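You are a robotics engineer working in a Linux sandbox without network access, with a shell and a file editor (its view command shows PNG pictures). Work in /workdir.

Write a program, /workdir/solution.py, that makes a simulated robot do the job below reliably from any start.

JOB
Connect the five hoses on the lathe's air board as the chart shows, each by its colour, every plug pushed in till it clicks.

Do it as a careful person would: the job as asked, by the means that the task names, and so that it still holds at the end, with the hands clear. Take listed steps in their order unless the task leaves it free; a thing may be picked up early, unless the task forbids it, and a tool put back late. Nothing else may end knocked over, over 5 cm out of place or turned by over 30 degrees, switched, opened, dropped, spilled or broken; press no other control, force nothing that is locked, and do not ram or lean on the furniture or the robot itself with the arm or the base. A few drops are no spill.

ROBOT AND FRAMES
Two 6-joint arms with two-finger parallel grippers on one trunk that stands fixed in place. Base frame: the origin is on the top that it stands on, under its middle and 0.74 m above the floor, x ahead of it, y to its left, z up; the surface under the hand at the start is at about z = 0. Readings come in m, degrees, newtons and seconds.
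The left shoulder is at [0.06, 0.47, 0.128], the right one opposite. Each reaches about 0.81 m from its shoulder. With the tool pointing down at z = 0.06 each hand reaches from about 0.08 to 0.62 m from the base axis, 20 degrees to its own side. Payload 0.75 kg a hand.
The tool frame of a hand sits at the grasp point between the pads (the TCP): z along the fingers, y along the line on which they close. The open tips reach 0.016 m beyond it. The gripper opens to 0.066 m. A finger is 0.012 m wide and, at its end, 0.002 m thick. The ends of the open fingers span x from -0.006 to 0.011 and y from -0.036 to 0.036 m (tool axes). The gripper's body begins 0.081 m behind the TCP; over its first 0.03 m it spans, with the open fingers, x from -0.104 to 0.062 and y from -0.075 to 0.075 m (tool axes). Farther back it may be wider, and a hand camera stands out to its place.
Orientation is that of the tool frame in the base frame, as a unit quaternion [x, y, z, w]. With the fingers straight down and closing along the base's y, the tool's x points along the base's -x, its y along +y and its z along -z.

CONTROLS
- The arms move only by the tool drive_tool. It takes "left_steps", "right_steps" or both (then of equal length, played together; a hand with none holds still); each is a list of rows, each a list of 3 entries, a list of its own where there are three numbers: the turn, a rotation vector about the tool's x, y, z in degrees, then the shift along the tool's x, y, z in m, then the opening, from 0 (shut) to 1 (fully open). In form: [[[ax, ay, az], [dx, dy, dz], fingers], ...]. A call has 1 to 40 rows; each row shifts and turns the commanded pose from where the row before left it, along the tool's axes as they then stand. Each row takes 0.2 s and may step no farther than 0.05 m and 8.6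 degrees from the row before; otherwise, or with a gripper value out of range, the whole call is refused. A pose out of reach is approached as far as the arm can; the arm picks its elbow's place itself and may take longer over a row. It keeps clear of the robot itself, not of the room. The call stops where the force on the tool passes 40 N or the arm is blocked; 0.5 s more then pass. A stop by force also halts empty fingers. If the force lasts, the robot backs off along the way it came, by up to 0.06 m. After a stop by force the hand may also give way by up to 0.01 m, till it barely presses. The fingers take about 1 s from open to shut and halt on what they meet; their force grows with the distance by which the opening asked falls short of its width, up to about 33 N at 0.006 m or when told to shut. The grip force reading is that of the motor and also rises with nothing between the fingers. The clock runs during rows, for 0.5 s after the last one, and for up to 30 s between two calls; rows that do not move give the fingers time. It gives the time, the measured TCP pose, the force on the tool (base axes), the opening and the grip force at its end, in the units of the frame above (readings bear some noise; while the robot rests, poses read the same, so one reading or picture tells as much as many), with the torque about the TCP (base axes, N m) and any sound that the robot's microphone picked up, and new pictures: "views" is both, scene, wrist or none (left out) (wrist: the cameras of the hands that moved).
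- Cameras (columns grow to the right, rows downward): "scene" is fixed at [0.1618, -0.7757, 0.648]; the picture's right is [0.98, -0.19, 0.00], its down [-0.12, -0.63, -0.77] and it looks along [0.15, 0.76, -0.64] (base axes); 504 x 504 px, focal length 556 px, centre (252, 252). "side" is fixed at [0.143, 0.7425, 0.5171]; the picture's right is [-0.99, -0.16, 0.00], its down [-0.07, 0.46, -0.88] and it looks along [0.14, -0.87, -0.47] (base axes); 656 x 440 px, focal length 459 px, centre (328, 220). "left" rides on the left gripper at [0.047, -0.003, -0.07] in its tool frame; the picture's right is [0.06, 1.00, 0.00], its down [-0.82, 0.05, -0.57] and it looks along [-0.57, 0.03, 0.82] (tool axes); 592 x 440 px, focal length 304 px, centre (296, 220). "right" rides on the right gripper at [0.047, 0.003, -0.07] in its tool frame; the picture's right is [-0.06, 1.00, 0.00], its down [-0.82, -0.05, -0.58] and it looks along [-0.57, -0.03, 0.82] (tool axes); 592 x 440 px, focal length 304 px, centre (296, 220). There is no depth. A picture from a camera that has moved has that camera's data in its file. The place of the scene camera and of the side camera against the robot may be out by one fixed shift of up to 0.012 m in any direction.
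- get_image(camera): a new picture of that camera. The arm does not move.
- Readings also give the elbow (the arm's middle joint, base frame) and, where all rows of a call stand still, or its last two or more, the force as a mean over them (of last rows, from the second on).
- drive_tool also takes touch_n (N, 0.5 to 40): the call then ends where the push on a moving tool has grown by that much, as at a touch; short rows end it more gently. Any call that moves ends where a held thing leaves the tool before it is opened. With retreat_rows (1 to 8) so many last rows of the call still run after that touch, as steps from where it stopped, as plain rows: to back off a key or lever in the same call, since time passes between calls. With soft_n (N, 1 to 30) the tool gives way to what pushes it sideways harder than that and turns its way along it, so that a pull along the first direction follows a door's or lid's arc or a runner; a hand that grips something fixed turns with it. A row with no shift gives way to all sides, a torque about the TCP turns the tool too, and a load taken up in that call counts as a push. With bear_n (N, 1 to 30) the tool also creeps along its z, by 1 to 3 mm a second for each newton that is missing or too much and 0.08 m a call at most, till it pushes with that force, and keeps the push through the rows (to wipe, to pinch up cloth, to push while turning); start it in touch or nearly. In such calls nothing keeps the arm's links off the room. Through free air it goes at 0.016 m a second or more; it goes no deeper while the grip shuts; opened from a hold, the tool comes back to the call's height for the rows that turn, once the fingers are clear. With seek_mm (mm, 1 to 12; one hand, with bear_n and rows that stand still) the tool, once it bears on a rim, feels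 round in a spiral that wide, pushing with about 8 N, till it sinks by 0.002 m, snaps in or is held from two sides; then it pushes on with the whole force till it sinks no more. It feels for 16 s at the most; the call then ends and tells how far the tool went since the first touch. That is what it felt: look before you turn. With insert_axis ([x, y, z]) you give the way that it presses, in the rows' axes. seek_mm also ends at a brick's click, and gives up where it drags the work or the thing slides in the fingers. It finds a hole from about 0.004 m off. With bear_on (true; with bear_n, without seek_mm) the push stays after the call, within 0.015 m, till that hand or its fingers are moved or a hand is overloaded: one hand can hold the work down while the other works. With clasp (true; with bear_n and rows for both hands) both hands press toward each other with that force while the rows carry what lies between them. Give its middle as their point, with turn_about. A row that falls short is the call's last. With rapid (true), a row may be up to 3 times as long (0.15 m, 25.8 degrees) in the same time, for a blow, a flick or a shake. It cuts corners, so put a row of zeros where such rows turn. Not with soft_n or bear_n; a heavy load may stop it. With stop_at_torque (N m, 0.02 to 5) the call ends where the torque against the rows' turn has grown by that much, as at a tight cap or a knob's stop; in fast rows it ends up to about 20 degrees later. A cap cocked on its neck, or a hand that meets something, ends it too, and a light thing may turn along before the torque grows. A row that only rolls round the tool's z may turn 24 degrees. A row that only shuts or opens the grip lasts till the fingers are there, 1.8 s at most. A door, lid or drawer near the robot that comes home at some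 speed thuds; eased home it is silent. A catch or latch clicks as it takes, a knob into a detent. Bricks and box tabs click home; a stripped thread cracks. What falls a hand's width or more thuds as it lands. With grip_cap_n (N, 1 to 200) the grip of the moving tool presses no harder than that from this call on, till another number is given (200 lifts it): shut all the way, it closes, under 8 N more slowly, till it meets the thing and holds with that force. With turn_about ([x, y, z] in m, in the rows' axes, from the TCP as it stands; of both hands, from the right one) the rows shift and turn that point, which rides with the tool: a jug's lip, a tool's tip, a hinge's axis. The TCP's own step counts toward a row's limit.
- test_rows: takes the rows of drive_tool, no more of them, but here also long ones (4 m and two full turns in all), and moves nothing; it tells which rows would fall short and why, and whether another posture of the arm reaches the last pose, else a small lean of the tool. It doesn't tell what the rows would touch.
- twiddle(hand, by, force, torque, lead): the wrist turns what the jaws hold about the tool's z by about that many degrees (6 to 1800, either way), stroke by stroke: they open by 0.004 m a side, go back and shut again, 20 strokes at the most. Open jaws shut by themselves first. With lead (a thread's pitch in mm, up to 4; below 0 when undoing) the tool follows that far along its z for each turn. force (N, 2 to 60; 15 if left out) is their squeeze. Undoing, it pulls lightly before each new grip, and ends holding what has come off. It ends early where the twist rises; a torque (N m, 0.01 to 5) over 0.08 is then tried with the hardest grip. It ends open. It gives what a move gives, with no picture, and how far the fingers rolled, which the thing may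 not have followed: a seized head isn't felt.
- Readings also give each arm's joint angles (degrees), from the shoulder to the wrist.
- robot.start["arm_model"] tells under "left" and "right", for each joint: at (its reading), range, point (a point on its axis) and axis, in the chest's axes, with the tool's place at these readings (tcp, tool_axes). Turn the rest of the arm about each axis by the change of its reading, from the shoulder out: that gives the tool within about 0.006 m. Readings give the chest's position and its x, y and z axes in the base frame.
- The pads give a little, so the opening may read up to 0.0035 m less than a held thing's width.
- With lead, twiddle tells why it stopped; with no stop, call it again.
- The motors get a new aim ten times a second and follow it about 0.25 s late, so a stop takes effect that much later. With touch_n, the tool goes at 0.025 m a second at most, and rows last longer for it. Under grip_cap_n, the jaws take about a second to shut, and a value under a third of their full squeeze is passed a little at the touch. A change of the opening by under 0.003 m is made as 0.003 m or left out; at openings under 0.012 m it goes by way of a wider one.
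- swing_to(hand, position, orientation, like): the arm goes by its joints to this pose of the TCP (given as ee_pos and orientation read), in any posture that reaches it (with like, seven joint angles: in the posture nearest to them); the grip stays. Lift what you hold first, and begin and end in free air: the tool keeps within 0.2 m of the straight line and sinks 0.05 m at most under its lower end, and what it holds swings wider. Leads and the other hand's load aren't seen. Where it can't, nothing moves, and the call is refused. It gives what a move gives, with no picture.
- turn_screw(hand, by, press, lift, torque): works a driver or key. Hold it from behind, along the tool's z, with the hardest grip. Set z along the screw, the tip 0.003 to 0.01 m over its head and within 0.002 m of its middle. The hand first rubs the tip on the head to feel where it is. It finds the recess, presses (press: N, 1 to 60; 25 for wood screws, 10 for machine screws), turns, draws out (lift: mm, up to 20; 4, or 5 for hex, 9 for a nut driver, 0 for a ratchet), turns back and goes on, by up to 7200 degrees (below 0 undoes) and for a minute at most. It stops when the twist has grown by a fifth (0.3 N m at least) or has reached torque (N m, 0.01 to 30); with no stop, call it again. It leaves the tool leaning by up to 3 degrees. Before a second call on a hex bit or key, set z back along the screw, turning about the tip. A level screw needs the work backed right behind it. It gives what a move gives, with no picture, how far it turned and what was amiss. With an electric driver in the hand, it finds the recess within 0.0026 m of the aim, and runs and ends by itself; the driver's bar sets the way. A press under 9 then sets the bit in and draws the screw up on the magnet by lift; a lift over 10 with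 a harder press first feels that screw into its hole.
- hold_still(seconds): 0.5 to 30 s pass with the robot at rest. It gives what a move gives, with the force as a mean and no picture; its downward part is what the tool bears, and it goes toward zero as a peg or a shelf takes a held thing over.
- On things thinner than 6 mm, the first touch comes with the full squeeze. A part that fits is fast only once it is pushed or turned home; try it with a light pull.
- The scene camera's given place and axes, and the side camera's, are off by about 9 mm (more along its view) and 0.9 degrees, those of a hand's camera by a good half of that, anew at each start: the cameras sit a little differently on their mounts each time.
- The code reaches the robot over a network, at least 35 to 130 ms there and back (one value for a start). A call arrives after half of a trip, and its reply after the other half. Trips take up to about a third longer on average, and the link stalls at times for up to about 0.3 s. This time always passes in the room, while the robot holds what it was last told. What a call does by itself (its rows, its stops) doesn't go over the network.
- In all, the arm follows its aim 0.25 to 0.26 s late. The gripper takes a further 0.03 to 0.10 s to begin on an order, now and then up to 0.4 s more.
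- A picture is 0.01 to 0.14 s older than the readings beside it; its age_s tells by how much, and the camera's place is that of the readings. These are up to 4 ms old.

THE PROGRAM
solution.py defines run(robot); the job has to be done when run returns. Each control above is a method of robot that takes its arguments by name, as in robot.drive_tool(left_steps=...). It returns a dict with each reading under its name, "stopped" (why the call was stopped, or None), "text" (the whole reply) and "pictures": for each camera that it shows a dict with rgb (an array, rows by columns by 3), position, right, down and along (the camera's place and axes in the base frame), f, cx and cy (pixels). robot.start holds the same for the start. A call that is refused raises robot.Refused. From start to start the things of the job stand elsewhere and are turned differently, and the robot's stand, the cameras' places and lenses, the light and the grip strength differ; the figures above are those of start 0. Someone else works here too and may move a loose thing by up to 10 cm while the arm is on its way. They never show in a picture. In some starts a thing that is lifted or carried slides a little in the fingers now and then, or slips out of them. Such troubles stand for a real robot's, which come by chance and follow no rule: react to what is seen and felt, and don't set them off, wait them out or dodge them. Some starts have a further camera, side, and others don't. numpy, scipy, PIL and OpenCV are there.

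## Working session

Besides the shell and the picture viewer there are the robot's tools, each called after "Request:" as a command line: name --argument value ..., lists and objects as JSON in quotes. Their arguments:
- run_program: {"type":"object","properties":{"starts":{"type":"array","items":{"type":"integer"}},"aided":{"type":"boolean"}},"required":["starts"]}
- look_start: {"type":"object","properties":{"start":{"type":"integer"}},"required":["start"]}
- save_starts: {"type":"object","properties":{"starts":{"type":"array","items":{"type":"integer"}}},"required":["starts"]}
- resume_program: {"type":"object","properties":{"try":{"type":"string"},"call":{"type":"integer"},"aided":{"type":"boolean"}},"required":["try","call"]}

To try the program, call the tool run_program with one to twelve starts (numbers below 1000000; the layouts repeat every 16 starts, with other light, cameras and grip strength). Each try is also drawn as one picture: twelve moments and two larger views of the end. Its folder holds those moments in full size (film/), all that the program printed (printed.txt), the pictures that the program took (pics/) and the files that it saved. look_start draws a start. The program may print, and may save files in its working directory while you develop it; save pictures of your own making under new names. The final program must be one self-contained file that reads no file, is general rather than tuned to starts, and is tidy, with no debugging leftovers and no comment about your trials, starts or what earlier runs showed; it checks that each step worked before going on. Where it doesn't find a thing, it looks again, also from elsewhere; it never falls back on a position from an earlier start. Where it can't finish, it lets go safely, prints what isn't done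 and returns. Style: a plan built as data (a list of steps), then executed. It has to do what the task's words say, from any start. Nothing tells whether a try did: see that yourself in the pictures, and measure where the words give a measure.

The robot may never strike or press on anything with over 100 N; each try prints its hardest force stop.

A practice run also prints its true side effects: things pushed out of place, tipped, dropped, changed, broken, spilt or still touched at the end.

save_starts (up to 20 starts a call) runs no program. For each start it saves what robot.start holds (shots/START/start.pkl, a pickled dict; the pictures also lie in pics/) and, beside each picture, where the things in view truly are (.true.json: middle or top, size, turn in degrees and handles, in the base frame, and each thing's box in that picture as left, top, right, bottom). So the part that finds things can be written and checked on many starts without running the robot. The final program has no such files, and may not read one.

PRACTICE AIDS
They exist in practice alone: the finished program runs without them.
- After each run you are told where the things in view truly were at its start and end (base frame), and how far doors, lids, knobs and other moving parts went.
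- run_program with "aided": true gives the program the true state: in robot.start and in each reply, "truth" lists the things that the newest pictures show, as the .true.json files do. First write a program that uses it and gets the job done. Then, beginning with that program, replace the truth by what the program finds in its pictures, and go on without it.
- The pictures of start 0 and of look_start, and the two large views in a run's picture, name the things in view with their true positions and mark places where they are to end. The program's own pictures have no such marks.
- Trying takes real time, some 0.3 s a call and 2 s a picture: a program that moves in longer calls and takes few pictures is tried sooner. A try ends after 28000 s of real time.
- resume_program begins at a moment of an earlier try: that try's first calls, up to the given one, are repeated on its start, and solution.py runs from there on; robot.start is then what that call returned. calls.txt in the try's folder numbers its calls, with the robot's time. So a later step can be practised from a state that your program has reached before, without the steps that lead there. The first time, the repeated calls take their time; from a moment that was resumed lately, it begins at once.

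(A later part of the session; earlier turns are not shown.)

View /workdir/v/m_scene0.png

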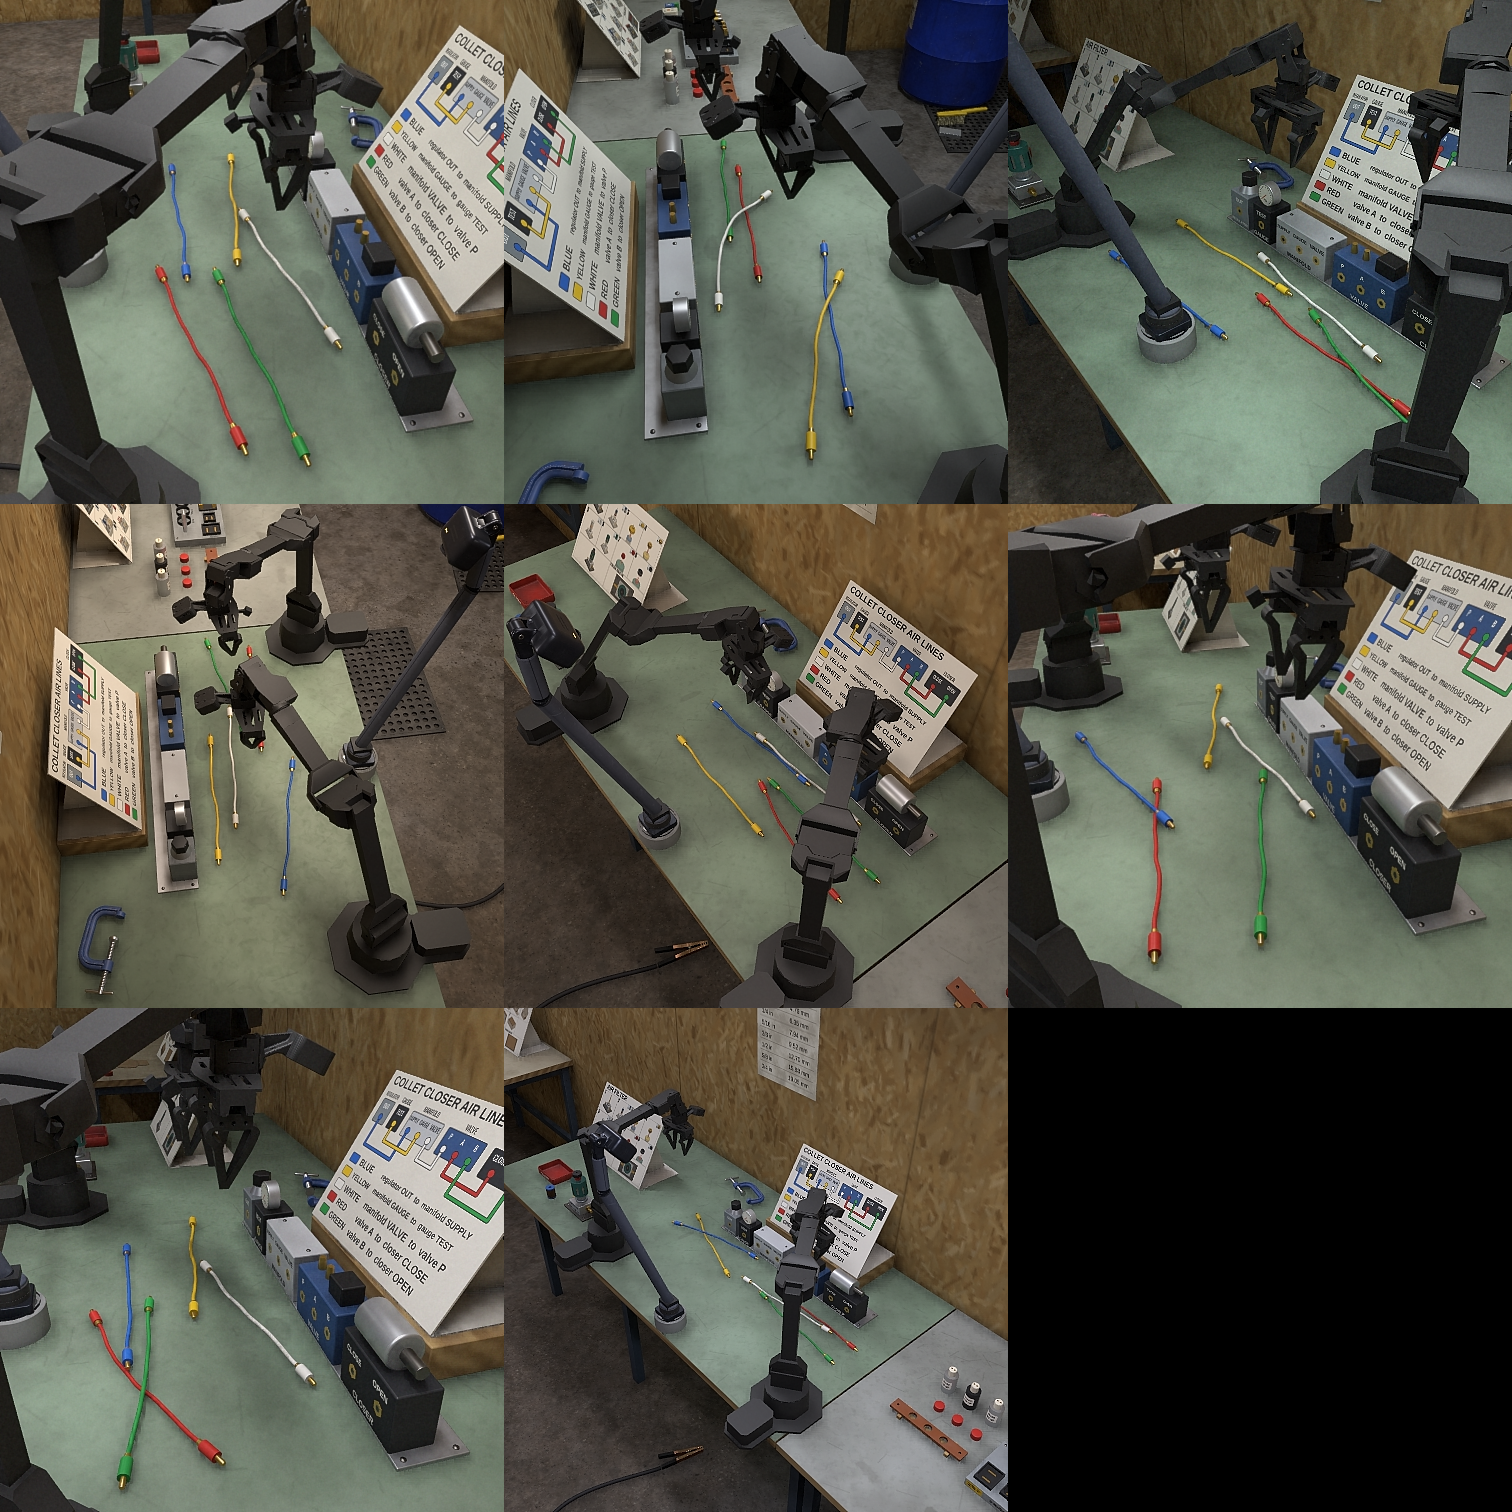

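View /workdir/v/m_side0.png

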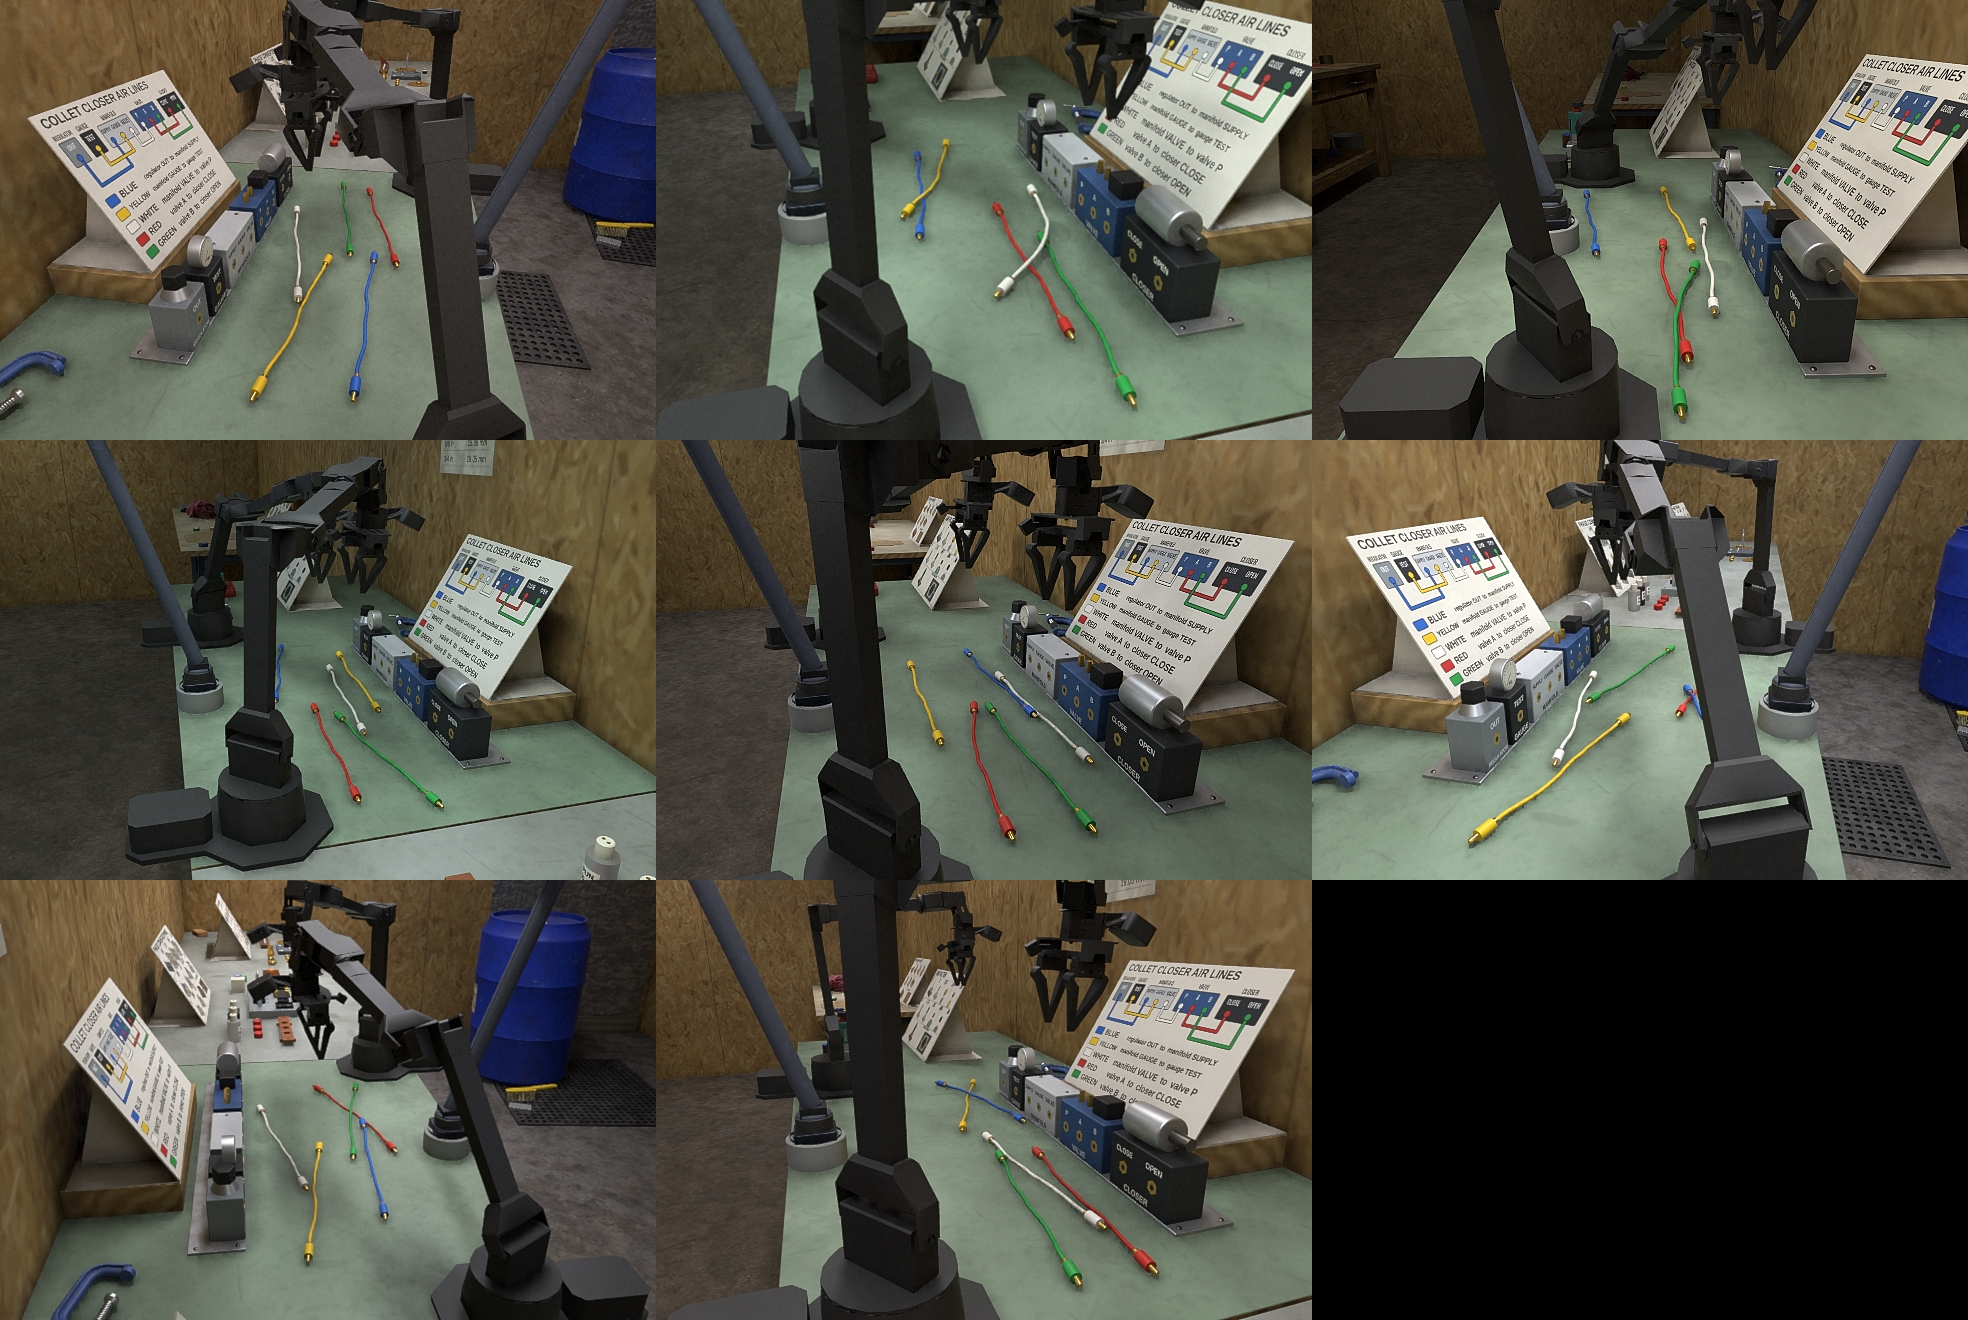

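View /workdir/v/m_side1.png

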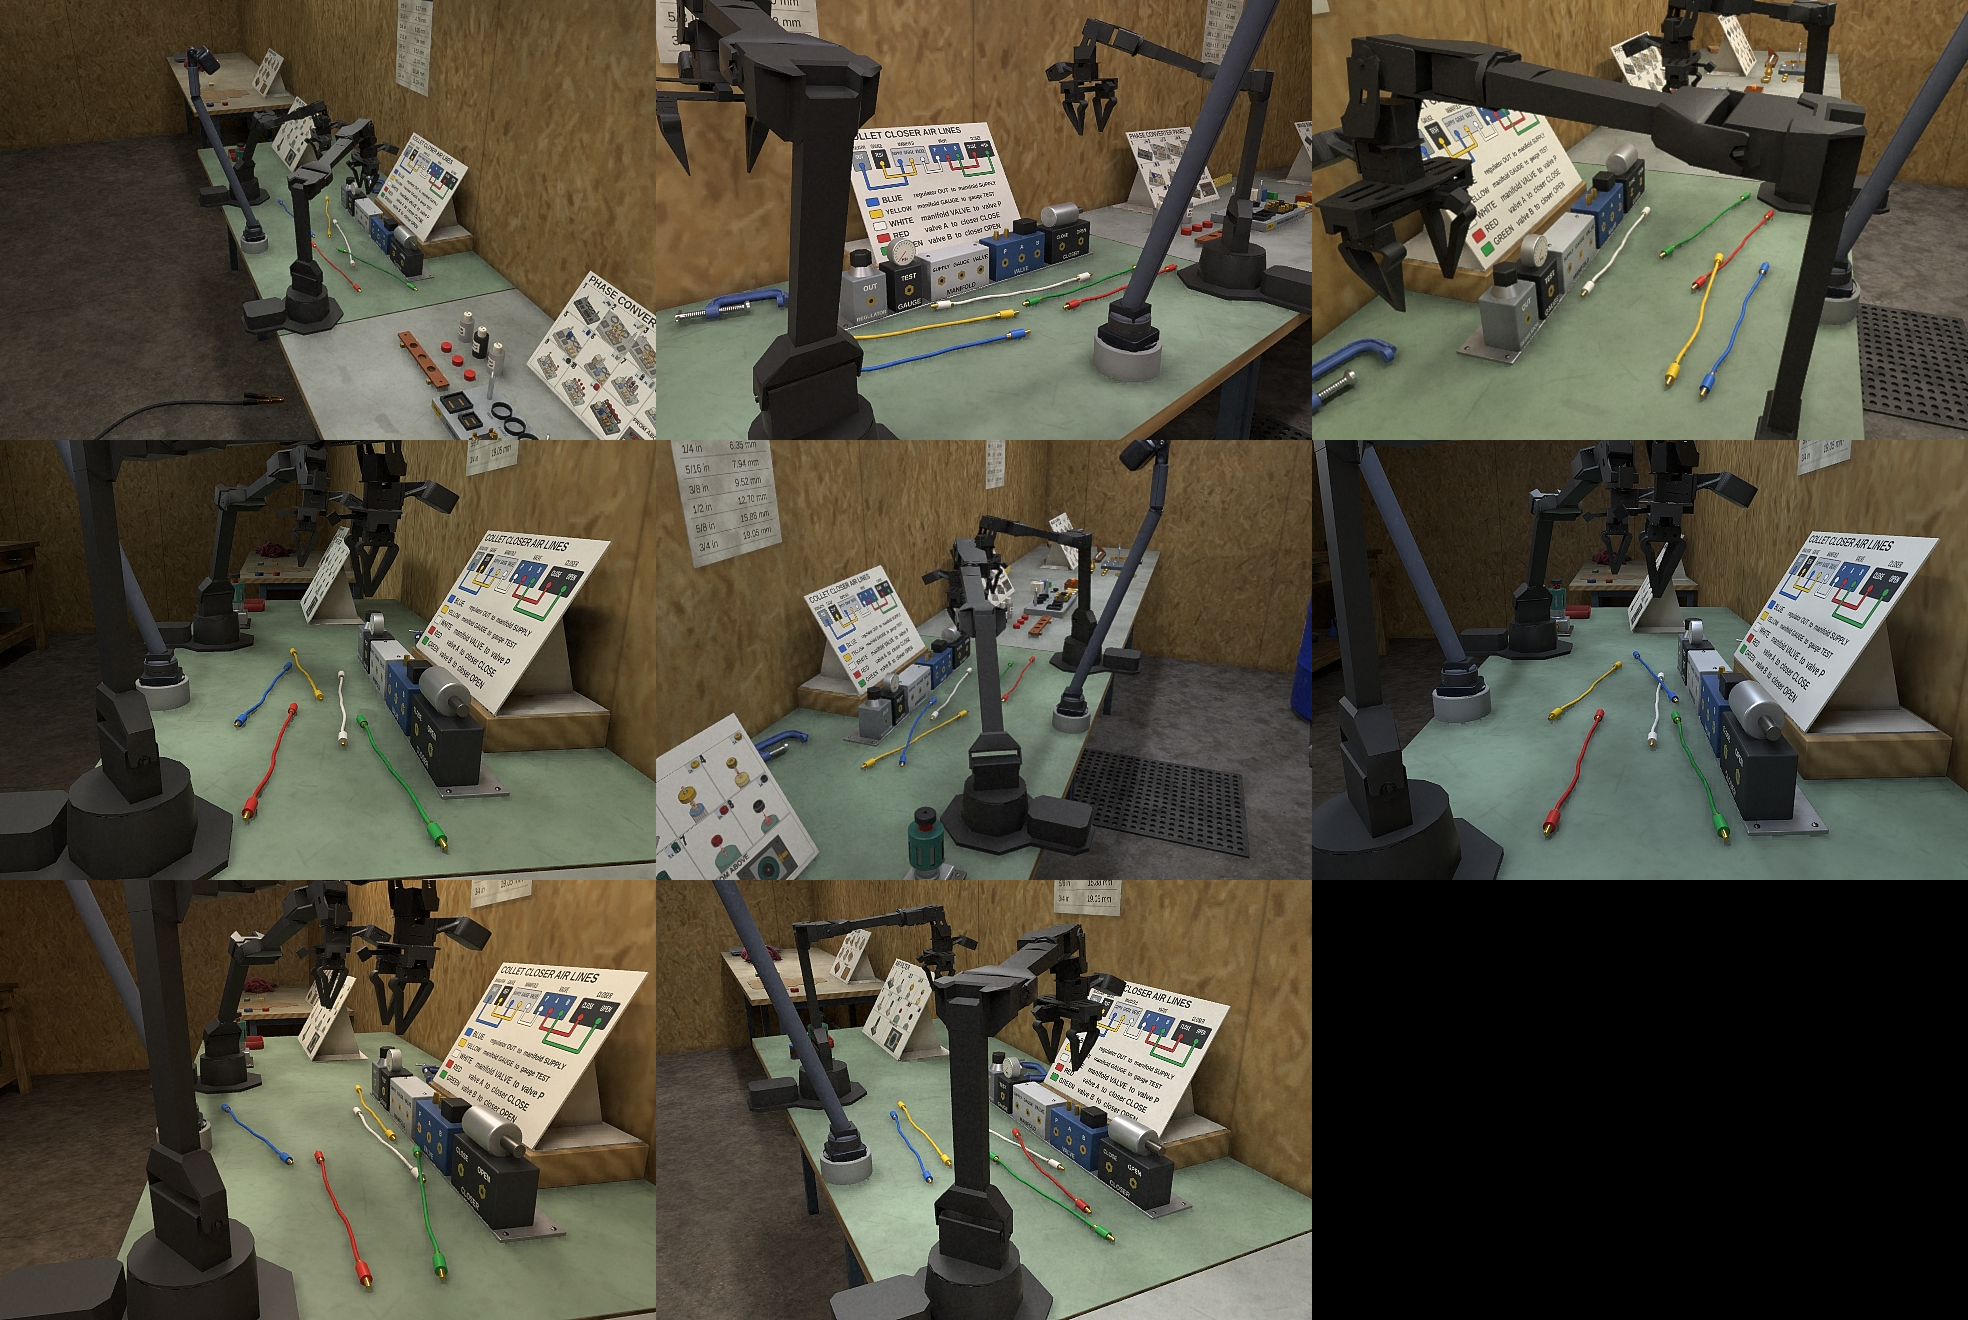

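```bash
cd /workdir; cat > truthplot.py <<'E'
import json,pickle,numpy as np,cv2
M=np.full((4*330,4*480,3),200,np.uint8)
col=dict(blue=(255,0,0),yellow=(0,200,230),white=(255,255,255),red=(0,0,255),green=(0,140,0))
for s in range(16):
    T={}
    for c in ['scene','side','left','right']:
        for t in json.load(open(f'shots/{s}/pics/000_{c}.true.json'))['things']:
            T[(t['name'],tuple(t['centre']))]=t
    st=pickle.load(open(f'shots/{s}/start.pkl','rb'))
    ox,oy=(s%4)*480,(s//4)*330
    P=lambda p:(int(ox+240-p[1]*450),int(oy+320-p[0]*450))
    cv2.rectangle(M,(ox,oy),(ox+480,oy+330),(0,0,0))
    cv2.putText(M,str(s),(ox+5,oy+20),0,.6,(0,0,0))
    for y in (.47,-.47): cv2.circle(M,P((.06,y)),30,(60,60,60),-1)
    cv2.circle(M,P((0,0)),15,(60,60,60),-1)
    out=[]
    for t in T.values():
        c=col.get(t['name'].split()[0],(0,0,0))
        if 'plug' in t['name']: cv2.circle(M,P(t['centre']),5,c,-1); out.append(t['name'][0]+'(%.2f,%.2f,%.3f)'%tuple(t['centre']))
        elif 'corners' in t: cv2.polylines(M,[np.array([P(p) for p in t['corners']])],True,c,2)
        else:
            cv2.circle(M,P(t['centre']),5,c,-1); print(s,t['name'],t['centre'],t.get('yaw'),st['left_ee_pos'],st['right_ee_pos'],st['pictures']['left']['f'],st['chest position'])
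    print('   ',' '.join(out))
cv2.imwrite('v/truth.png',M)
E
python3 truthplot.py
```

```text
0 hose chart [0.644, -0.06, 0.193] -90.0 [0.2807, 0.0732, 0.2682] [0.2909, -0.2019, 0.2691] 303.9 [0.0, -0.0001, 0.1279]
    b(0.18,0.29,0.007) b(0.18,-0.05,0.007) y(0.31,0.31,0.007) y(0.27,-0.03,0.007) w(0.31,0.10,0.007) w(0.39,-0.24,0.007) r(0.14,-0.05,0.007) r(0.22,-0.38,0.007) g(0.23,-0.07,0.007) g(0.29,-0.41,0.007)
1 hose chart [0.644, -0.06, 0.193] -90.0 [0.2881, 0.0385, 0.2681] [0.3651, -0.2756, 0.2692] 303.9 [-0.0001, -0.0001, 0.1281]
    b(0.21,0.27,0.007) b(0.17,-0.07,0.007) y(0.28,0.33,0.007) y(0.16,0.01,0.008) w(0.39,0.04,0.008) w(0.25,-0.26,0.008) r(0.31,-0.02,0.007) r(0.31,-0.36,0.007) g(0.35,-0.14,0.007) g(0.33,-0.48,0.007)
2 hose chart [0.544, -0.06, 0.193] -90.0 [0.2881, 0.0357, 0.2673] [0.2874, -0.3047, 0.348] 303.9 [0.0, -0.0001, 0.1279]
    b(0.04,0.30,0.007) b(0.08,-0.04,0.007) y(0.23,0.32,0.007) y(0.25,-0.02,0.007) w(0.29,0.09,0.007) w(0.25,-0.25,0.007) r(0.20,-0.02,0.007) r(0.20,-0.36,0.007) g(0.24,-0.11,0.008) g(0.18,-0.45,0.007)
3 hose chart [0.644, -0.06, 0.193] -90.0 [0.2839, 0.0609, 0.2681] [0.3019, -0.1866, 0.3011] 303.9 [0.0001, -0.0, 0.1279]
    b(0.24,0.31,0.007) b(0.16,-0.03,0.007) y(0.38,0.21,0.007) y(0.36,-0.13,0.007) w(0.33,0.12,0.007) w(0.30,-0.22,0.007) r(0.23,-0.10,0.007) r(0.22,-0.44,0.007) g(0.27,-0.15,0.007) g(0.34,-0.49,0.007)
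4 hose chart [0.643, -0.056, 0.193] -90.0 [0.2867, 0.0453, 0.2674] [0.3304, -0.2574, 0.2695] 303.9 [0.0001, -0.0, 0.1281]
    b(0.34,0.25,0.007) b(0.37,-0.09,0.007) y(0.19,0.20,0.007) y(0.19,-0.14,0.007) w(0.37,0.09,0.007) w(0.39,-0.25,0.007) r(0.27,-0.04,0.007) r(0.22,-0.38,0.007) g(0.30,-0.05,0.007) g(0.32,-0.39,0.007)
5 hose chart [0.644, -0.06, 0.193] -90.0 [0.2881, 0.0373, 0.2679] [0.3387, -0.2462, 0.2698] 303.9 [-0.0001, -0.0001, 0.128]
    b(0.07,0.22,0.008) b(0.19,-0.10,0.008) y(0.37,0.38,0.007) y(0.28,0.05,0.007) w(0.35,0.20,0.007) w(0.40,-0.14,0.007) r(0.19,-0.00,0.007) r(0.14,-0.34,0.007) g(0.36,-0.02,0.007) g(0.26,-0.35,0.007)
6 hose chart [0.641, -0.05, 0.193] -89.0 [0.2871, 0.0421, 0.267] [0.2883, -0.2068, 0.3084] 303.9 [0.0, -0.0, 0.1279]
    b(0.18,0.21,0.008) b(0.16,-0.13,0.008) y(0.33,0.31,0.007) y(0.27,-0.03,0.007) w(0.32,0.11,0.007) w(0.39,-0.23,0.007) r(0.12,-0.01,0.007) r(0.24,-0.33,0.007) g(0.20,0.01,0.007) g(0.14,-0.33,0.007)
7 g clamp [0.65, 0.4, 0.013] -105.0 [0.3964, 0.4705, 0.2678] [0.3356, -0.2506, 0.2688] 303.9 [-0.0002, 0.0001, 0.1278]
    b(0.32,0.40,0.007) b(0.41,0.07,0.007) y(0.40,0.38,0.007) y(0.28,0.06,0.007) w(0.31,-0.01,0.007) w(0.35,-0.34,0.007) r(0.37,-0.10,0.007) r(0.36,-0.45,0.007) g(0.30,-0.10,0.007) g(0.27,-0.44,0.007)
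8 hose chart [0.644, -0.06, 0.193] -90.0 [0.2817, 0.0683, 0.2932] [0.3135, -0.2766, 0.311] 303.9 [0.0003, -0.0, 0.128]
    b(0.19,0.36,0.007) b(0.23,0.02,0.007) y(0.39,0.33,0.007) y(0.29,-0.00,0.007) w(0.35,0.10,0.007) w(0.29,-0.24,0.009) r(0.21,-0.06,0.007) r(0.25,-0.39,0.007) g(0.29,-0.13,0.008) g(0.42,-0.45,0.007)
9 hose chart [0.594, -0.06, 0.193] -90.0 [0.2999, 0.4698, 0.3262] [0.3129, -0.2775, 0.3347] 303.9 [-0.0001, -0.0002, 0.1279]
    b(0.27,0.39,0.007) b(0.17,0.06,0.007) y(0.37,0.34,0.007) y(0.24,0.02,0.007) w(0.35,0.09,0.008) w(0.28,-0.24,0.008) r(0.20,-0.10,0.007) r(0.18,-0.44,0.007) g(0.26,-0.05,0.007) g(0.24,-0.39,0.007)
10 g clamp [0.65, 0.4, 0.013] -105.0 [0.3965, 0.4695, 0.2637] [0.2978, -0.1922, 0.27] 303.9 [0.0, 0.0, 0.1279]
    b(0.15,0.25,0.007) b(0.11,-0.09,0.007) y(0.20,0.24,0.007) y(0.20,-0.10,0.008) w(0.40,0.07,0.007) w(0.39,-0.27,0.007) r(0.22,-0.00,0.008) r(0.12,-0.33,0.007) g(0.30,-0.10,0.007) g(0.19,-0.42,0.007)
11 hose chart [0.644, -0.067, 0.193] -89.0 [0.2815, 0.0695, 0.2683] [0.352, -0.2709, 0.2698] 303.9 [0.0001, -0.0001, 0.1278]
    b(0.25,0.20,0.007) b(0.16,-0.13,0.007) y(0.27,0.33,0.007) y(0.31,-0.01,0.007) w(0.37,0.12,0.007) w(0.33,-0.22,0.007) r(0.25,-0.08,0.007) r(0.18,-0.41,0.007) g(0.37,-0.15,0.007) g(0.40,-0.49,0.007)
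12 hose chart [0.644, -0.06, 0.193] -90.0 [0.2875, 0.041, 0.2666] [0.3008, -0.1879, 0.294] 303.9 [-0.0, -0.0001, 0.1279]
    b(0.33,0.34,0.007) b(0.40,0.00,0.008) y(0.40,0.37,0.007) y(0.29,0.05,0.007) w(0.36,0.09,0.007) w(0.39,-0.25,0.007) r(0.21,-0.09,0.007) r(0.22,-0.43,0.007) g(0.25,-0.02,0.007) g(0.28,-0.36,0.007)
13 hose chart [0.637, -0.053, 0.193] -90.0 [0.2854, 0.0548, 0.2682] [0.3432, -0.2397, 0.2692] 303.9 [0.0, -0.0, 0.128]
    b(0.34,0.38,0.008) b(0.40,0.05,0.007) y(0.29,0.29,0.007) y(0.17,-0.04,0.007) w(0.39,0.19,0.007) w(0.34,-0.15,0.007) r(0.25,-0.04,0.007) r(0.21,-0.38,0.007) g(0.39,-0.05,0.007) g(0.40,-0.40,0.007)
14 hose chart [0.644, -0.06, 0.193] -90.0 [0.2889, 0.0347, 0.2667] [0.3351, -0.2515, 0.2694] 303.9 [-0.0001, 0.0, 0.1279]
    b(0.07,0.22,0.007) b(0.18,-0.10,0.007) y(0.41,0.31,0.007) y(0.40,-0.03,0.007) w(0.36,0.13,0.007) w(0.39,-0.21,0.007) r(0.24,-0.10,0.007) r(0.24,-0.45,0.007) g(0.42,-0.12,0.008) g(0.34,-0.45,0.007)
15 g clamp [0.65, 0.4, 0.013] -105.0 [0.3964, 0.4694, 0.2649] [0.3247, -0.2633, 0.2704] 303.9 [0.0, 0.0001, 0.128]
    b(0.17,0.24,0.007) b(0.13,-0.10,0.007) y(0.21,0.29,0.007) y(0.20,-0.05,0.007) w(0.34,0.17,0.007) w(0.39,-0.17,0.007) r(0.39,0.01,0.008) r(0.34,-0.33,0.007) g(0.29,-0.07,0.007) g(0.33,-0.41,0.007)
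```

View /workdir/v/truth.png

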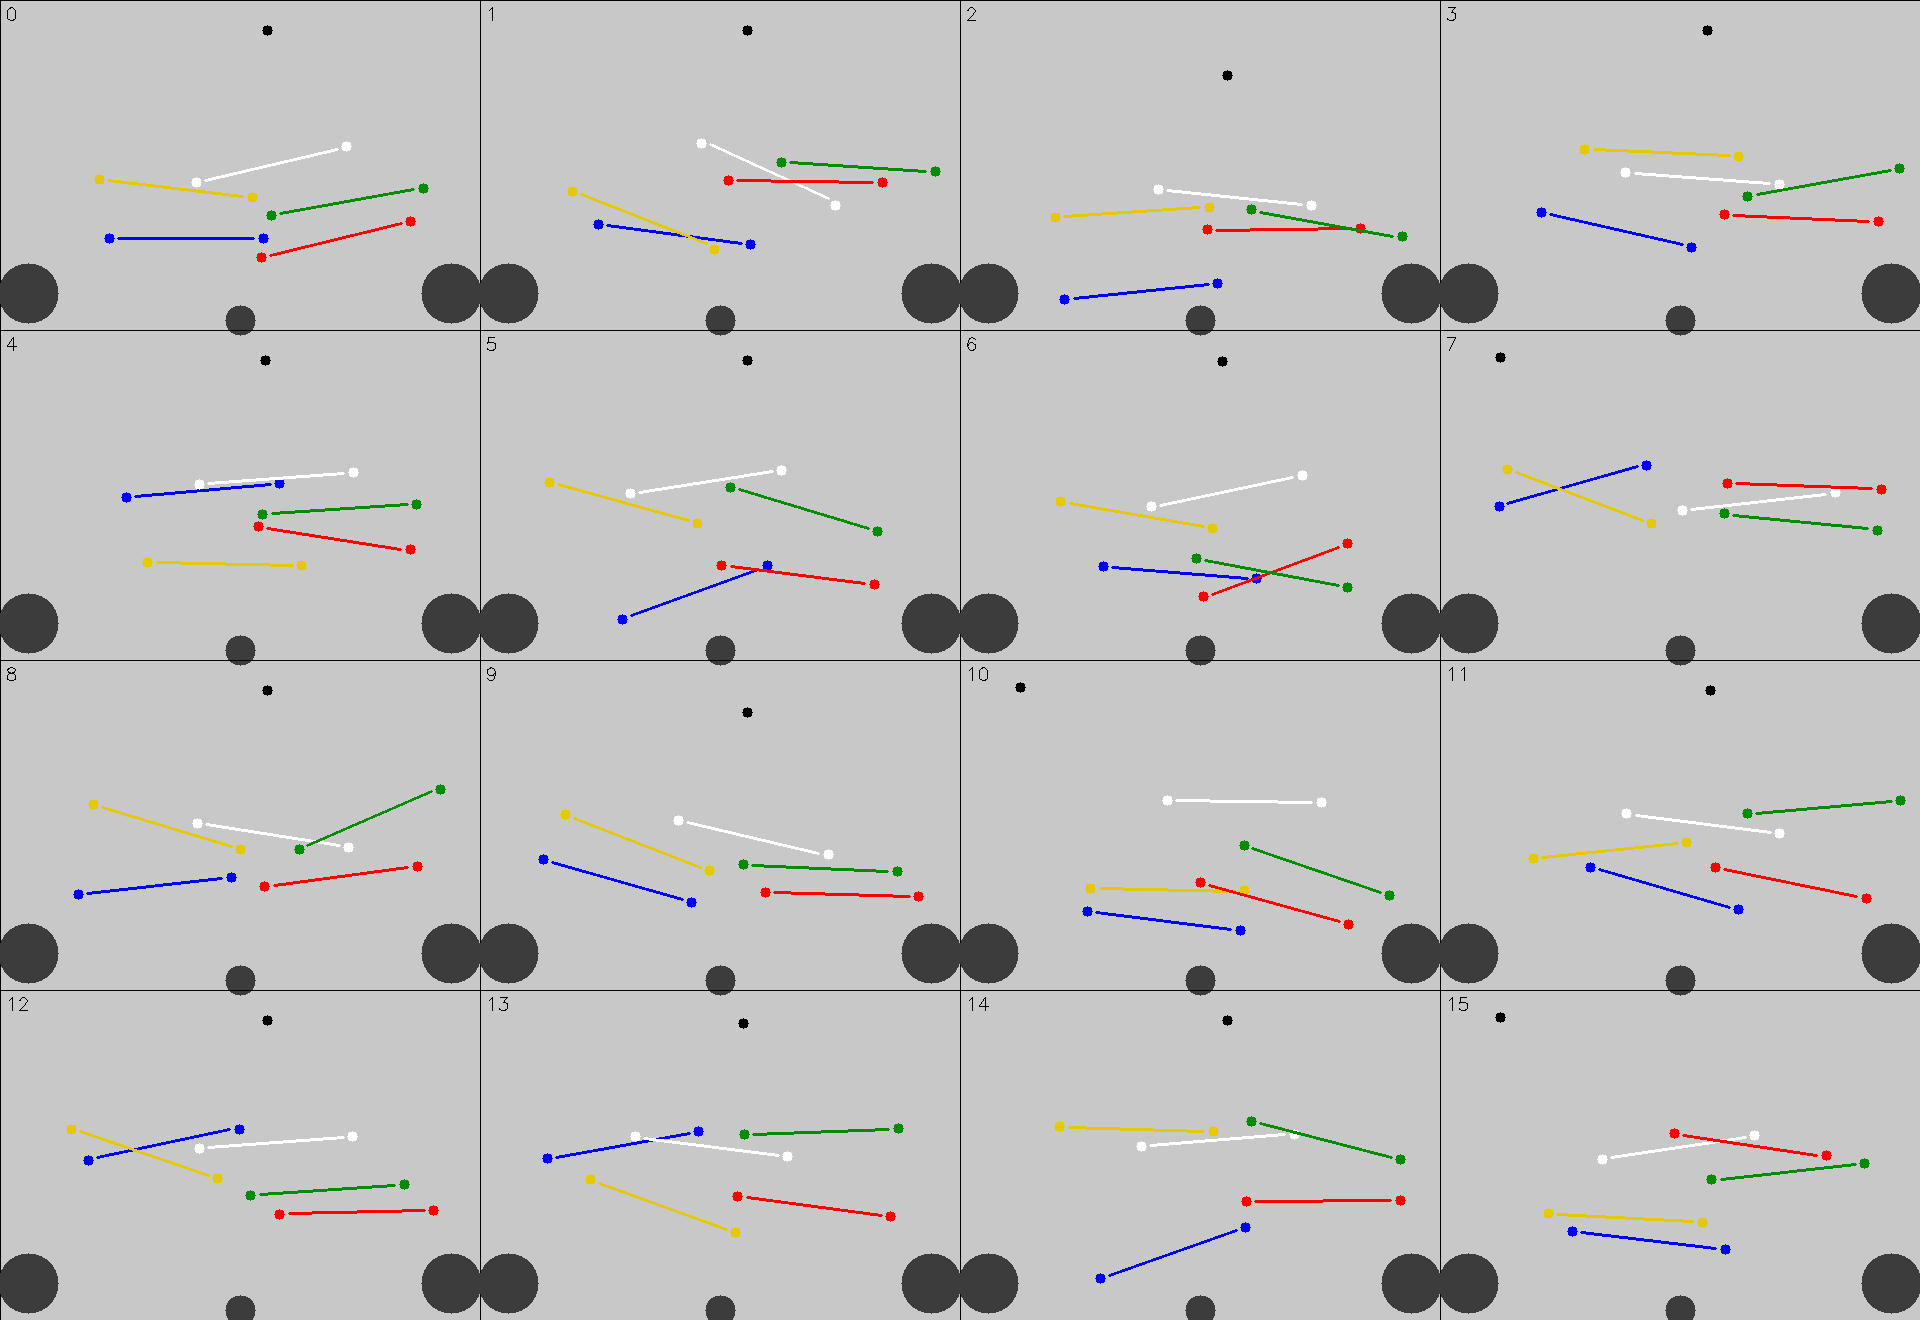

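```bash
cd /workdir; cat > solution.py <<'E'
import numpy as np, os, sys, time
from scipy.spatial.transform import Rotation as Rot
np.set_printoptions(precision=4, suppress=True, linewidth=160)
def orient(yaw, tilt):
    R0=np.diag([-1.,1,-1])
    return Rot.from_euler('z',yaw,degrees=True).as_matrix()@Rot.from_euler('y',-tilt,degrees=True).as_matrix()@R0
def pose(r,h): return np.array(r[h+'_ee_pos']), Rot.from_quat(r[h+'_orientation']).as_matrix()
def rows(p0,R0,p1,R1,g,n=None):
    rv=Rot.from_matrix(R0.T@R1).as_rotvec()
    if n is None: n=int(max(1,np.ceil(np.linalg.norm(p1-p0)/0.03),np.ceil(np.degrees(np.linalg.norm(rv))/7)))
    out=[];R=R0
    for i in range(n):
        out.append([list(np.degrees(rv/n)),list(R.T@(p1-p0)/n),g]); R=R@Rot.from_rotvec(rv/n).as_matrix()
    return out
def run(robot):
    print(os.getcwd(), os.listdir('.'), sys.version, os.cpu_count())
    r=robot.start
    print(r.keys())
    def go(h,p,R,g=1.0,views='none',**k):
        nonlocal r
        p0,R0=pose(r,h)
        t=time.time()
        r=robot.drive_tool(**{h+'_steps':rows(p0,R0,np.array(p),R,g)},views=views,**k)
        p1,R1=pose(r,h)
        print(h,'t',r['t'],'err',(p1-p)*1000,np.degrees(Rot.from_matrix(R1@R.T).as_rotvec()),r['stopped'],r[h+'_force'],r[h+'_joint angles'],'real',round(time.time()-t,2))
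    go('left',[0.3,0.15,0.15],orient(0,30),views='both')
    print(r['text']); print(r.keys()); print(r.get('truth'))
    for i in range(3):
        r=robot.drive_tool(left_steps=[[[0,0,0],[0,0,0],1.0]]*2); print(pose(r,'left')[0])
    for i in range(3): go('left',[0.3,0.15,0.15],orient(0,30))
    go('left',[0.33,0.12,0.07],orient(0,35),views='wrist')
    go('left',[0.33,0.02,0.07],orient(0,35),views='wrist')
    go('left',[0.3,0.2,0.2],orient(0,0),views='wrist')
    go('right',[0.33,-0.12,0.07],orient(0,35),views='wrist')
    go('right',[0.33,-0.24,0.07],orient(0,35),views='both')
    go('right',[0.25,-0.15,0.25],orient(0,60),views='wrist')
    go('right',[0.25,-0.2,0.25],orient(0,-25),views='wrist')
    t=time.time(); r=robot.get_image(camera='left'); print(time.time()-t, r.keys(), r['text'])
    print(robot.test_rows(right_steps=[[[0,0,200],[0,0,0],1.0]]))
E
```

```text
(no output)
```

Request:
run_program --starts '[0]' --aided true

```text
start 0: the program ran to its end; ended at 21 s after 16 calls; force stops 0; side effects: none; picture: runs/002_start0/film.png
truly, at the start (base frame, m): blue hose middle [0.181, 0.119, 0.004]; blue hose plug middle [0.181, 0.29, 0.007], turned -127.0 degrees; blue hose plug middle [0.181, -0.052, 0.007], turned -114.0 degrees; yellow hose middle [0.293, 0.143, 0.004]; yellow hose plug middle [0.313, 0.312, 0.007], turned -128.0 degrees; yellow hose plug middle [0.273, -0.027, 0.007], turned -132.0 degrees; white hose middle [0.345, -0.07, 0.004]; white hose plug middle [0.306, 0.096, 0.007], turned -110.0 degrees; white hose plug middle [0.385, -0.237, 0.007], turned -108.0 degrees; red hose middle [0.179, -0.213, 0.004]; red hose plug middle [0.139, -0.047, 0.007], turned -115.0 degrees; red hose plug middle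 [0.219, -0.379, 0.007], turned -105.0 degrees; green hose middle [0.263, -0.239, 0.004]; green hose plug middle [0.233, -0.07, 0.007], turned -114.0 degrees; green hose plug middle [0.293, -0.407, 0.007], turned -112.0 degrees; hose chart middle [0.644, -0.06, 0.193], turned -90.0 degrees
truly, at the end (base frame, m): blue hose middle [0.181, 0.119, 0.004]; blue hose plug middle [0.181, 0.29, 0.007], turned -127.0 degrees; blue hose plug middle [0.181, -0.052, 0.007], turned -114.0 degrees; yellow hose middle [0.293, 0.143, 0.004]; yellow hose plug middle [0.313, 0.312, 0.007], turned -128.0 degrees; yellow hose plug middle [0.273, -0.027, 0.007], turned -132.0 degrees; white hose middle [0.345, -0.07, 0.004]; white hose plug middle [0.306, 0.096, 0.007], turned -110.0 degrees; white hose plug middle [0.385, -0.237, 0.007], turned -108.0 degrees; red hose middle [0.179, -0.213, 0.004]; red hose plug middle [0.139, -0.047, 0.007], turned -115.0 degrees; red hose plug middle [0.219, -0.379, 0.007], turned -105.0 degrees; green hose middle [0.263, -0.239, 0.004]; green hose plug middle [0.233, -0.07, 0.007], turned -114.0 degrees; green hose plug middle [0.293, -0.407, 0.007], turned -112.0 degrees; hose chart middle [0.644, -0.06, 0.193], turned -90.0 degrees
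.119, 0.004], 'corners': [[0.181, 0.269, 0.007], [0.181, -0.031, 0.007], [0.181, -0.031, 0.007], [0.181, 0.269, 0.007]], 'top_z': 0.007}, {'name': 'blue hose plug', 'centre': [0.181, 0.29, 0.007], 'size': [0.015, 0.015, 0.046], 'yaw': -127.0, 'tilt': 90, 'foot_top_z': [0.0, 0.015]}, {'name': 'blue hose plug', 'centre': [0.181, -0.052, 0.007], 'size': [0.015, 0.015, 0.046], 'yaw': -114.0, 'tilt': 90, 'foot_top_z': [0.0, 0.015]}, {'name': 'yellow hose', 'centre': [0.293, 0.143, 0.004], 'corners': [[0.275, -0.006, 0.007], [0.275, -0.006, 0.007], [0.311, 0.292, 0.007], [0.311, 0.292, 0.007]], 'top_z': 0.007}, {'name': 'yellow hose plug', 'centre': [0.313, 0.312, 0.007], 'size': [0.015, 0.015, 0.046], 'yaw': -128.0, 'tilt': 90, 'foot_top_z': [0.0, 0.015]}, {'name': 'yellow hose plug', 'centre': [0.273, -0.027, 0.007], 'size': [0.015, 0.015, 0.046], 'yaw': -132.0, 'tilt': 90, 'foot_top_z': [0.0, 0.015]}, {'name': 'white hose', 'centre': [0.345, -0.07, 0.004], 'corners': [[0.311, 0.076, 0.007], [0.38, -0.216, 0.007], [0.38, -0.216, 0.007], [0.311, 0.076, 0.007]], 'top_z': 0.007}, {'name': 'white hose plug', 'centre': [0.306, 0.096, 0.007], 'size': [0.015, 0.015, 0.046], 'yaw': -110.0, 'tilt': 90, 'foot_top_z': [0.0, 0.015]}, {'name': 'white hose plug', 'centre': [0.385, -0.237, 0.007], 'size': [0.015, 0.015, 0.046], 'yaw': -108.0, 'tilt': 90, 'foot_top_z': [0.0, 0.015]}, {'name': 'red hose', 'centre': [0.179, -0.213, 0.004], 'corners': [[0.144, -0.067, 0.007], [0.214, -0.359, 0.007], [0.214, -0.359, 0.007], [0.144, -0.067, 0.007]], 'top_z': 0.007}, {'name': 'red hose plug', 'centre': [0.139, -0.047, 0.007], 'size': [0.015, 0.015, 0.046], 'yaw': -115.0, 'tilt': 90, 'foot_top_z': [0.0, 0.015]}, {'name': 'red hose plug', 'centre': [0.219, -0.379, 0.007], 'size': [0.015, 0.015, 0.046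], 'yaw': -105.0, 'tilt': 90, 'foot_top_z': [0.0, 0.015]}, {'name': 'green hose', 'centre': [0.263, -0.239, 0.004], 'corners': [[0.237, -0.091, 0.007], [0.289, -0.386, 0.007], [0.289, -0.386, 0.007], [0.237, -0.091, 0.007]], 'top_z': 0.007}, {'name': 'green hose plug', 'centre': [0.233, -0.07, 0.007], 'size': [0.015, 0.015, 0.046], 'yaw': -114.0, 'tilt': 90, 'foot_top_z': [0.0, 0.015]}, {'name': 'green hose plug', 'centre': [0.293, -0.407, 0.007], 'size': [0.015, 0.015, 0.046], 'yaw': -112.0, 'tilt': 90, 'foot_top_z': [0.0, 0.015]}, {'name': 'hose chart', 'centre': [0.644, -0.06, 0.193], 'size': [0.42, 0.193, 0.265], 'yaw': -90.0, 'tilt': 0, 'foot_top_z': [0.06, 0.325]}], 'pictures': {}}
```

```bash
cd /workdir; ls -R runs | head -70; cut -c1-330 runs/002_start0/printed.txt; cat runs/002_start0/calls.txt | cut -c1-200
```

```text
runs:
002_start0

runs/002_start0:
calls.txt
film
film.png
pics
printed.txt
solution.py

runs/002_start0/film:
00_0s.png
01_2s.png
02_2s.png
03_7s.png
04_7s.png
05_14s.png
06_14s.png
07_16s.png
08_16s.png
09_21s.png
10_21s.png
11_21s.png

runs/002_start0/pics:
000_left.json
000_left.png
000_right.json
000_right.png
000_scene.json
000_scene.png
000_side.json
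000_side.png
001_left.json
001_left.png
001_scene.json
001_scene.png
009_left.json
009_left.png
010_left.json
010_left.png
011_left.json
011_left.png
012_right.json
012_right.png
014_right.json
014_right.png
014_scene.json
014_scene.png
015_right.json
015_right.png
016_right.json
016_right.png
018_left.json
018_left.png
/workdir/runs/002_start0 ['.link', 'solution.py', 'printed.txt', 'pics'] 3.13.15 (main, Aug  5 2026, 12:25:43) [GCC 15.3.0] 2
dict_keys(['stopped', 'text', 't', 'left_ee_pos', 'left_orientation', 'left_force', 'left_torque', 'left_finger_gap', 'left_finger_force', 'left_joint angles', 'left_elbow', 'right_ee_pos', 'right_orientation', 'right_force', 'right_torque', 'right_finger_gap', 'right_finger_force', 'right_joint angles', 'right_elbow', 'chest po
left t 1.6 err [ 0.  -1.8 -3.4] [0.5536 1.0379 0.1483] None [4.6, -9.5, -0.1] [66.2, 2.5, 0.0, 107.8, -30.6, 61.4, 79.0] real 1.73
t: 1.6
left_ee_pos: [0.3, 0.1482, 0.1466]
left_orientation: [0.0, 0.968, 0.005, 0.25]
left_force: [4.6, -9.5, -0.1]
left_torque: [0.16, 0.11, 0.12]
left_finger_gap: 0.066
left_finger_force: 0.0
left_joint angles: [66.2, 2.5, 0.0, 107.8, -30.6, 61.4, 79.0]
left_elbow: [0.089, 0.404, 0.4247]
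right_ee_pos: [0.2909, -0.202, 0.2691]
right_orientation: [-0.001, 1.0, -0.003, -0.004]
right_force: [0.0, 1.8, 1.6]
right_torque: [-0.16, 0.03, -0.01]
right_finger_gap: 0.066
right_finger_force: 0.1
right_joint angles: [49.2, -0.2, 0.0, 82.4, 0.1, 98.5, 49.0]
right_elbow: [0.098, -0.4259, 0.4279]
left joints allow a turn about the tool's z of: [250.0, -90.0]
chest position: [0.0, -0.0001, 0.1279]
chest axes: [[1.0, 0.0, 0.0], [0.0, 1.0, 0.0], [0.0, 0.0, 1.0]]
dict_keys(['stopped', 'text', 't', 'left_ee_pos', 'left_orientation', 'left_force', 'left_torque', 'left_finger_gap', 'left_finger_force', 'left_joint angles', 'left_elbow', 'right_ee_pos', 'right_orientation', 'right_force', 'right_torque', 'right_finger_gap', 'right_finger_force', 'right_joint angles', 'right_elbow', "left joi
[{'name': 'blue hose', 'centre': [0.181, 0.119, 0.004], 'corners': [[0.181, 0.269, 0.007], [0.181, -0.031, 0.007], [0.181, -0.031, 0.007], [0.181, 0.269, 0.007]], 'top_z': 0.007}, {'name': 'blue hose plug', 'centre': [0.181, 0.29, 0.007], 'size': [0.015, 0.015, 0.046], 'yaw': -127.0, 'tilt': 90, 'foot_top_z': [0.0, 0.015]}, {'na
[0.2996 0.1489 0.1457]
[0.2995 0.149  0.1457]
[0.2994 0.1491 0.1457]
left t 5.4 err [ 0.  -0.3  0.1] [ 0.081  -0.1285  0.1403] None [5.0, -11.3, 1.1] [66.4, 1.7, 0.0, 108.5, -31.7, 61.1, 79.9] real 0.53
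left t 6.2 err [ 0.1 -0.7  0.3] [-0.3023 -0.1285 -0.1996] None [3.4, -10.7, 0.1] [66.3, 1.5, 0.0, 108.7, -31.7, 60.6, 79.8] real 0.5
left t 7.0 err [-0.2 -0.3 -0.2] [-0.2213 -0.0178 -0.0593] None [3.1, -11.8, -0.1] [66.3, 1.4, 0.0, 108.8, -31.6, 60.5, 79.8] real 0.48
left t 8.4 err [0.2 3.4 9.5] [-0.9376 -0.1662  0.3053] None [-2.2, 5.2, 2.2] [65.7, 13.2, 0.0, 109.8, -43.3, 49.3, 93.2] real 1.37
left t 9.8 err [ 0.3  1.  -2.1] [ 0.0345 -0.5286 -0.1093] None [-3.8, 11.8, 0.0] [71.0, 30.3, 0.0, 84.6, -39.7, 59.0, 90.1] real 1.23
left t 12.0 err [ 1.9 -5.2 -9.2] [ 0.8021  0.8021 -0.3438] None [3.0, -3.7, -3.0] [48.7, 2.5, 0.0, 94.1, 0.1, 84.6, 48.4] real 1.64
right t 14.2 err [1.7 0.3 7.6] [ 0.6092 -0.0224 -0.4085] None [2.2, 3.1, 5.6] [65.8, 14.2, 0.0, 108.7, -43.0, 49.8, 92.9] real 1.68
right t 15.8 err [-0.9  2.4 -8.9] [-1.0464  0.4491  0.2707] None [5.2, 9.9, -2.9] [56.4, 0.2, 0.0, 132.2, -49.8, 38.8, 93.3] real 1.6
right t 18.0 err [-1.7 -7.6  1.4] [ 0.4697 -0.4139 -0.1259] None [0.5, -10.9, -4.7] [87.3, -6.7, 0.0, 112.7, -61.9, 79.8, 103.2] real 1.72
right t 21.2 err [-1.   1.   1.9] [ 0.0496 -0.6505  0.2236] None [-9.8, -8.7, -8.0] [45.0, 4.7, 0.0, 83.1, 17.9, 109.1, 48.0] real 2.37
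0.39617919921875 dict_keys(['stopped', 'text', 'taken', 'truth', 'pictures']) taken
{'stopped': None, 'text': 'right hand would fall short: row 1 (row 1: joint 6 at its end (1 is at the shoulder); short by 0.001 m and 73.0 degrees; another posture of the arm reaches the last pose)', 'right hand would fall short': 'row 1 (row 1: joint 6 at its end (1 is at the shoulder); short by 0.001 m and 73.0 degrees; anothe
1 1.6 s drive_tool
2 2.6 s drive_tool
3 3.6 s drive_tool
4 4.6 s drive_tool
5 5.4 s drive_tool
6 6.2 s drive_tool
7 7.0 s drive_tool
8 8.4 s drive_tool
9 9.8 s drive_tool
10 12.0 s drive_tool
11 14.2 s drive_tool
12 15.8 s drive_tool
13 18.0 s drive_tool
14 21.2 s drive_tool
15 21.3 s get_image
16 21.4 s test_rows
```

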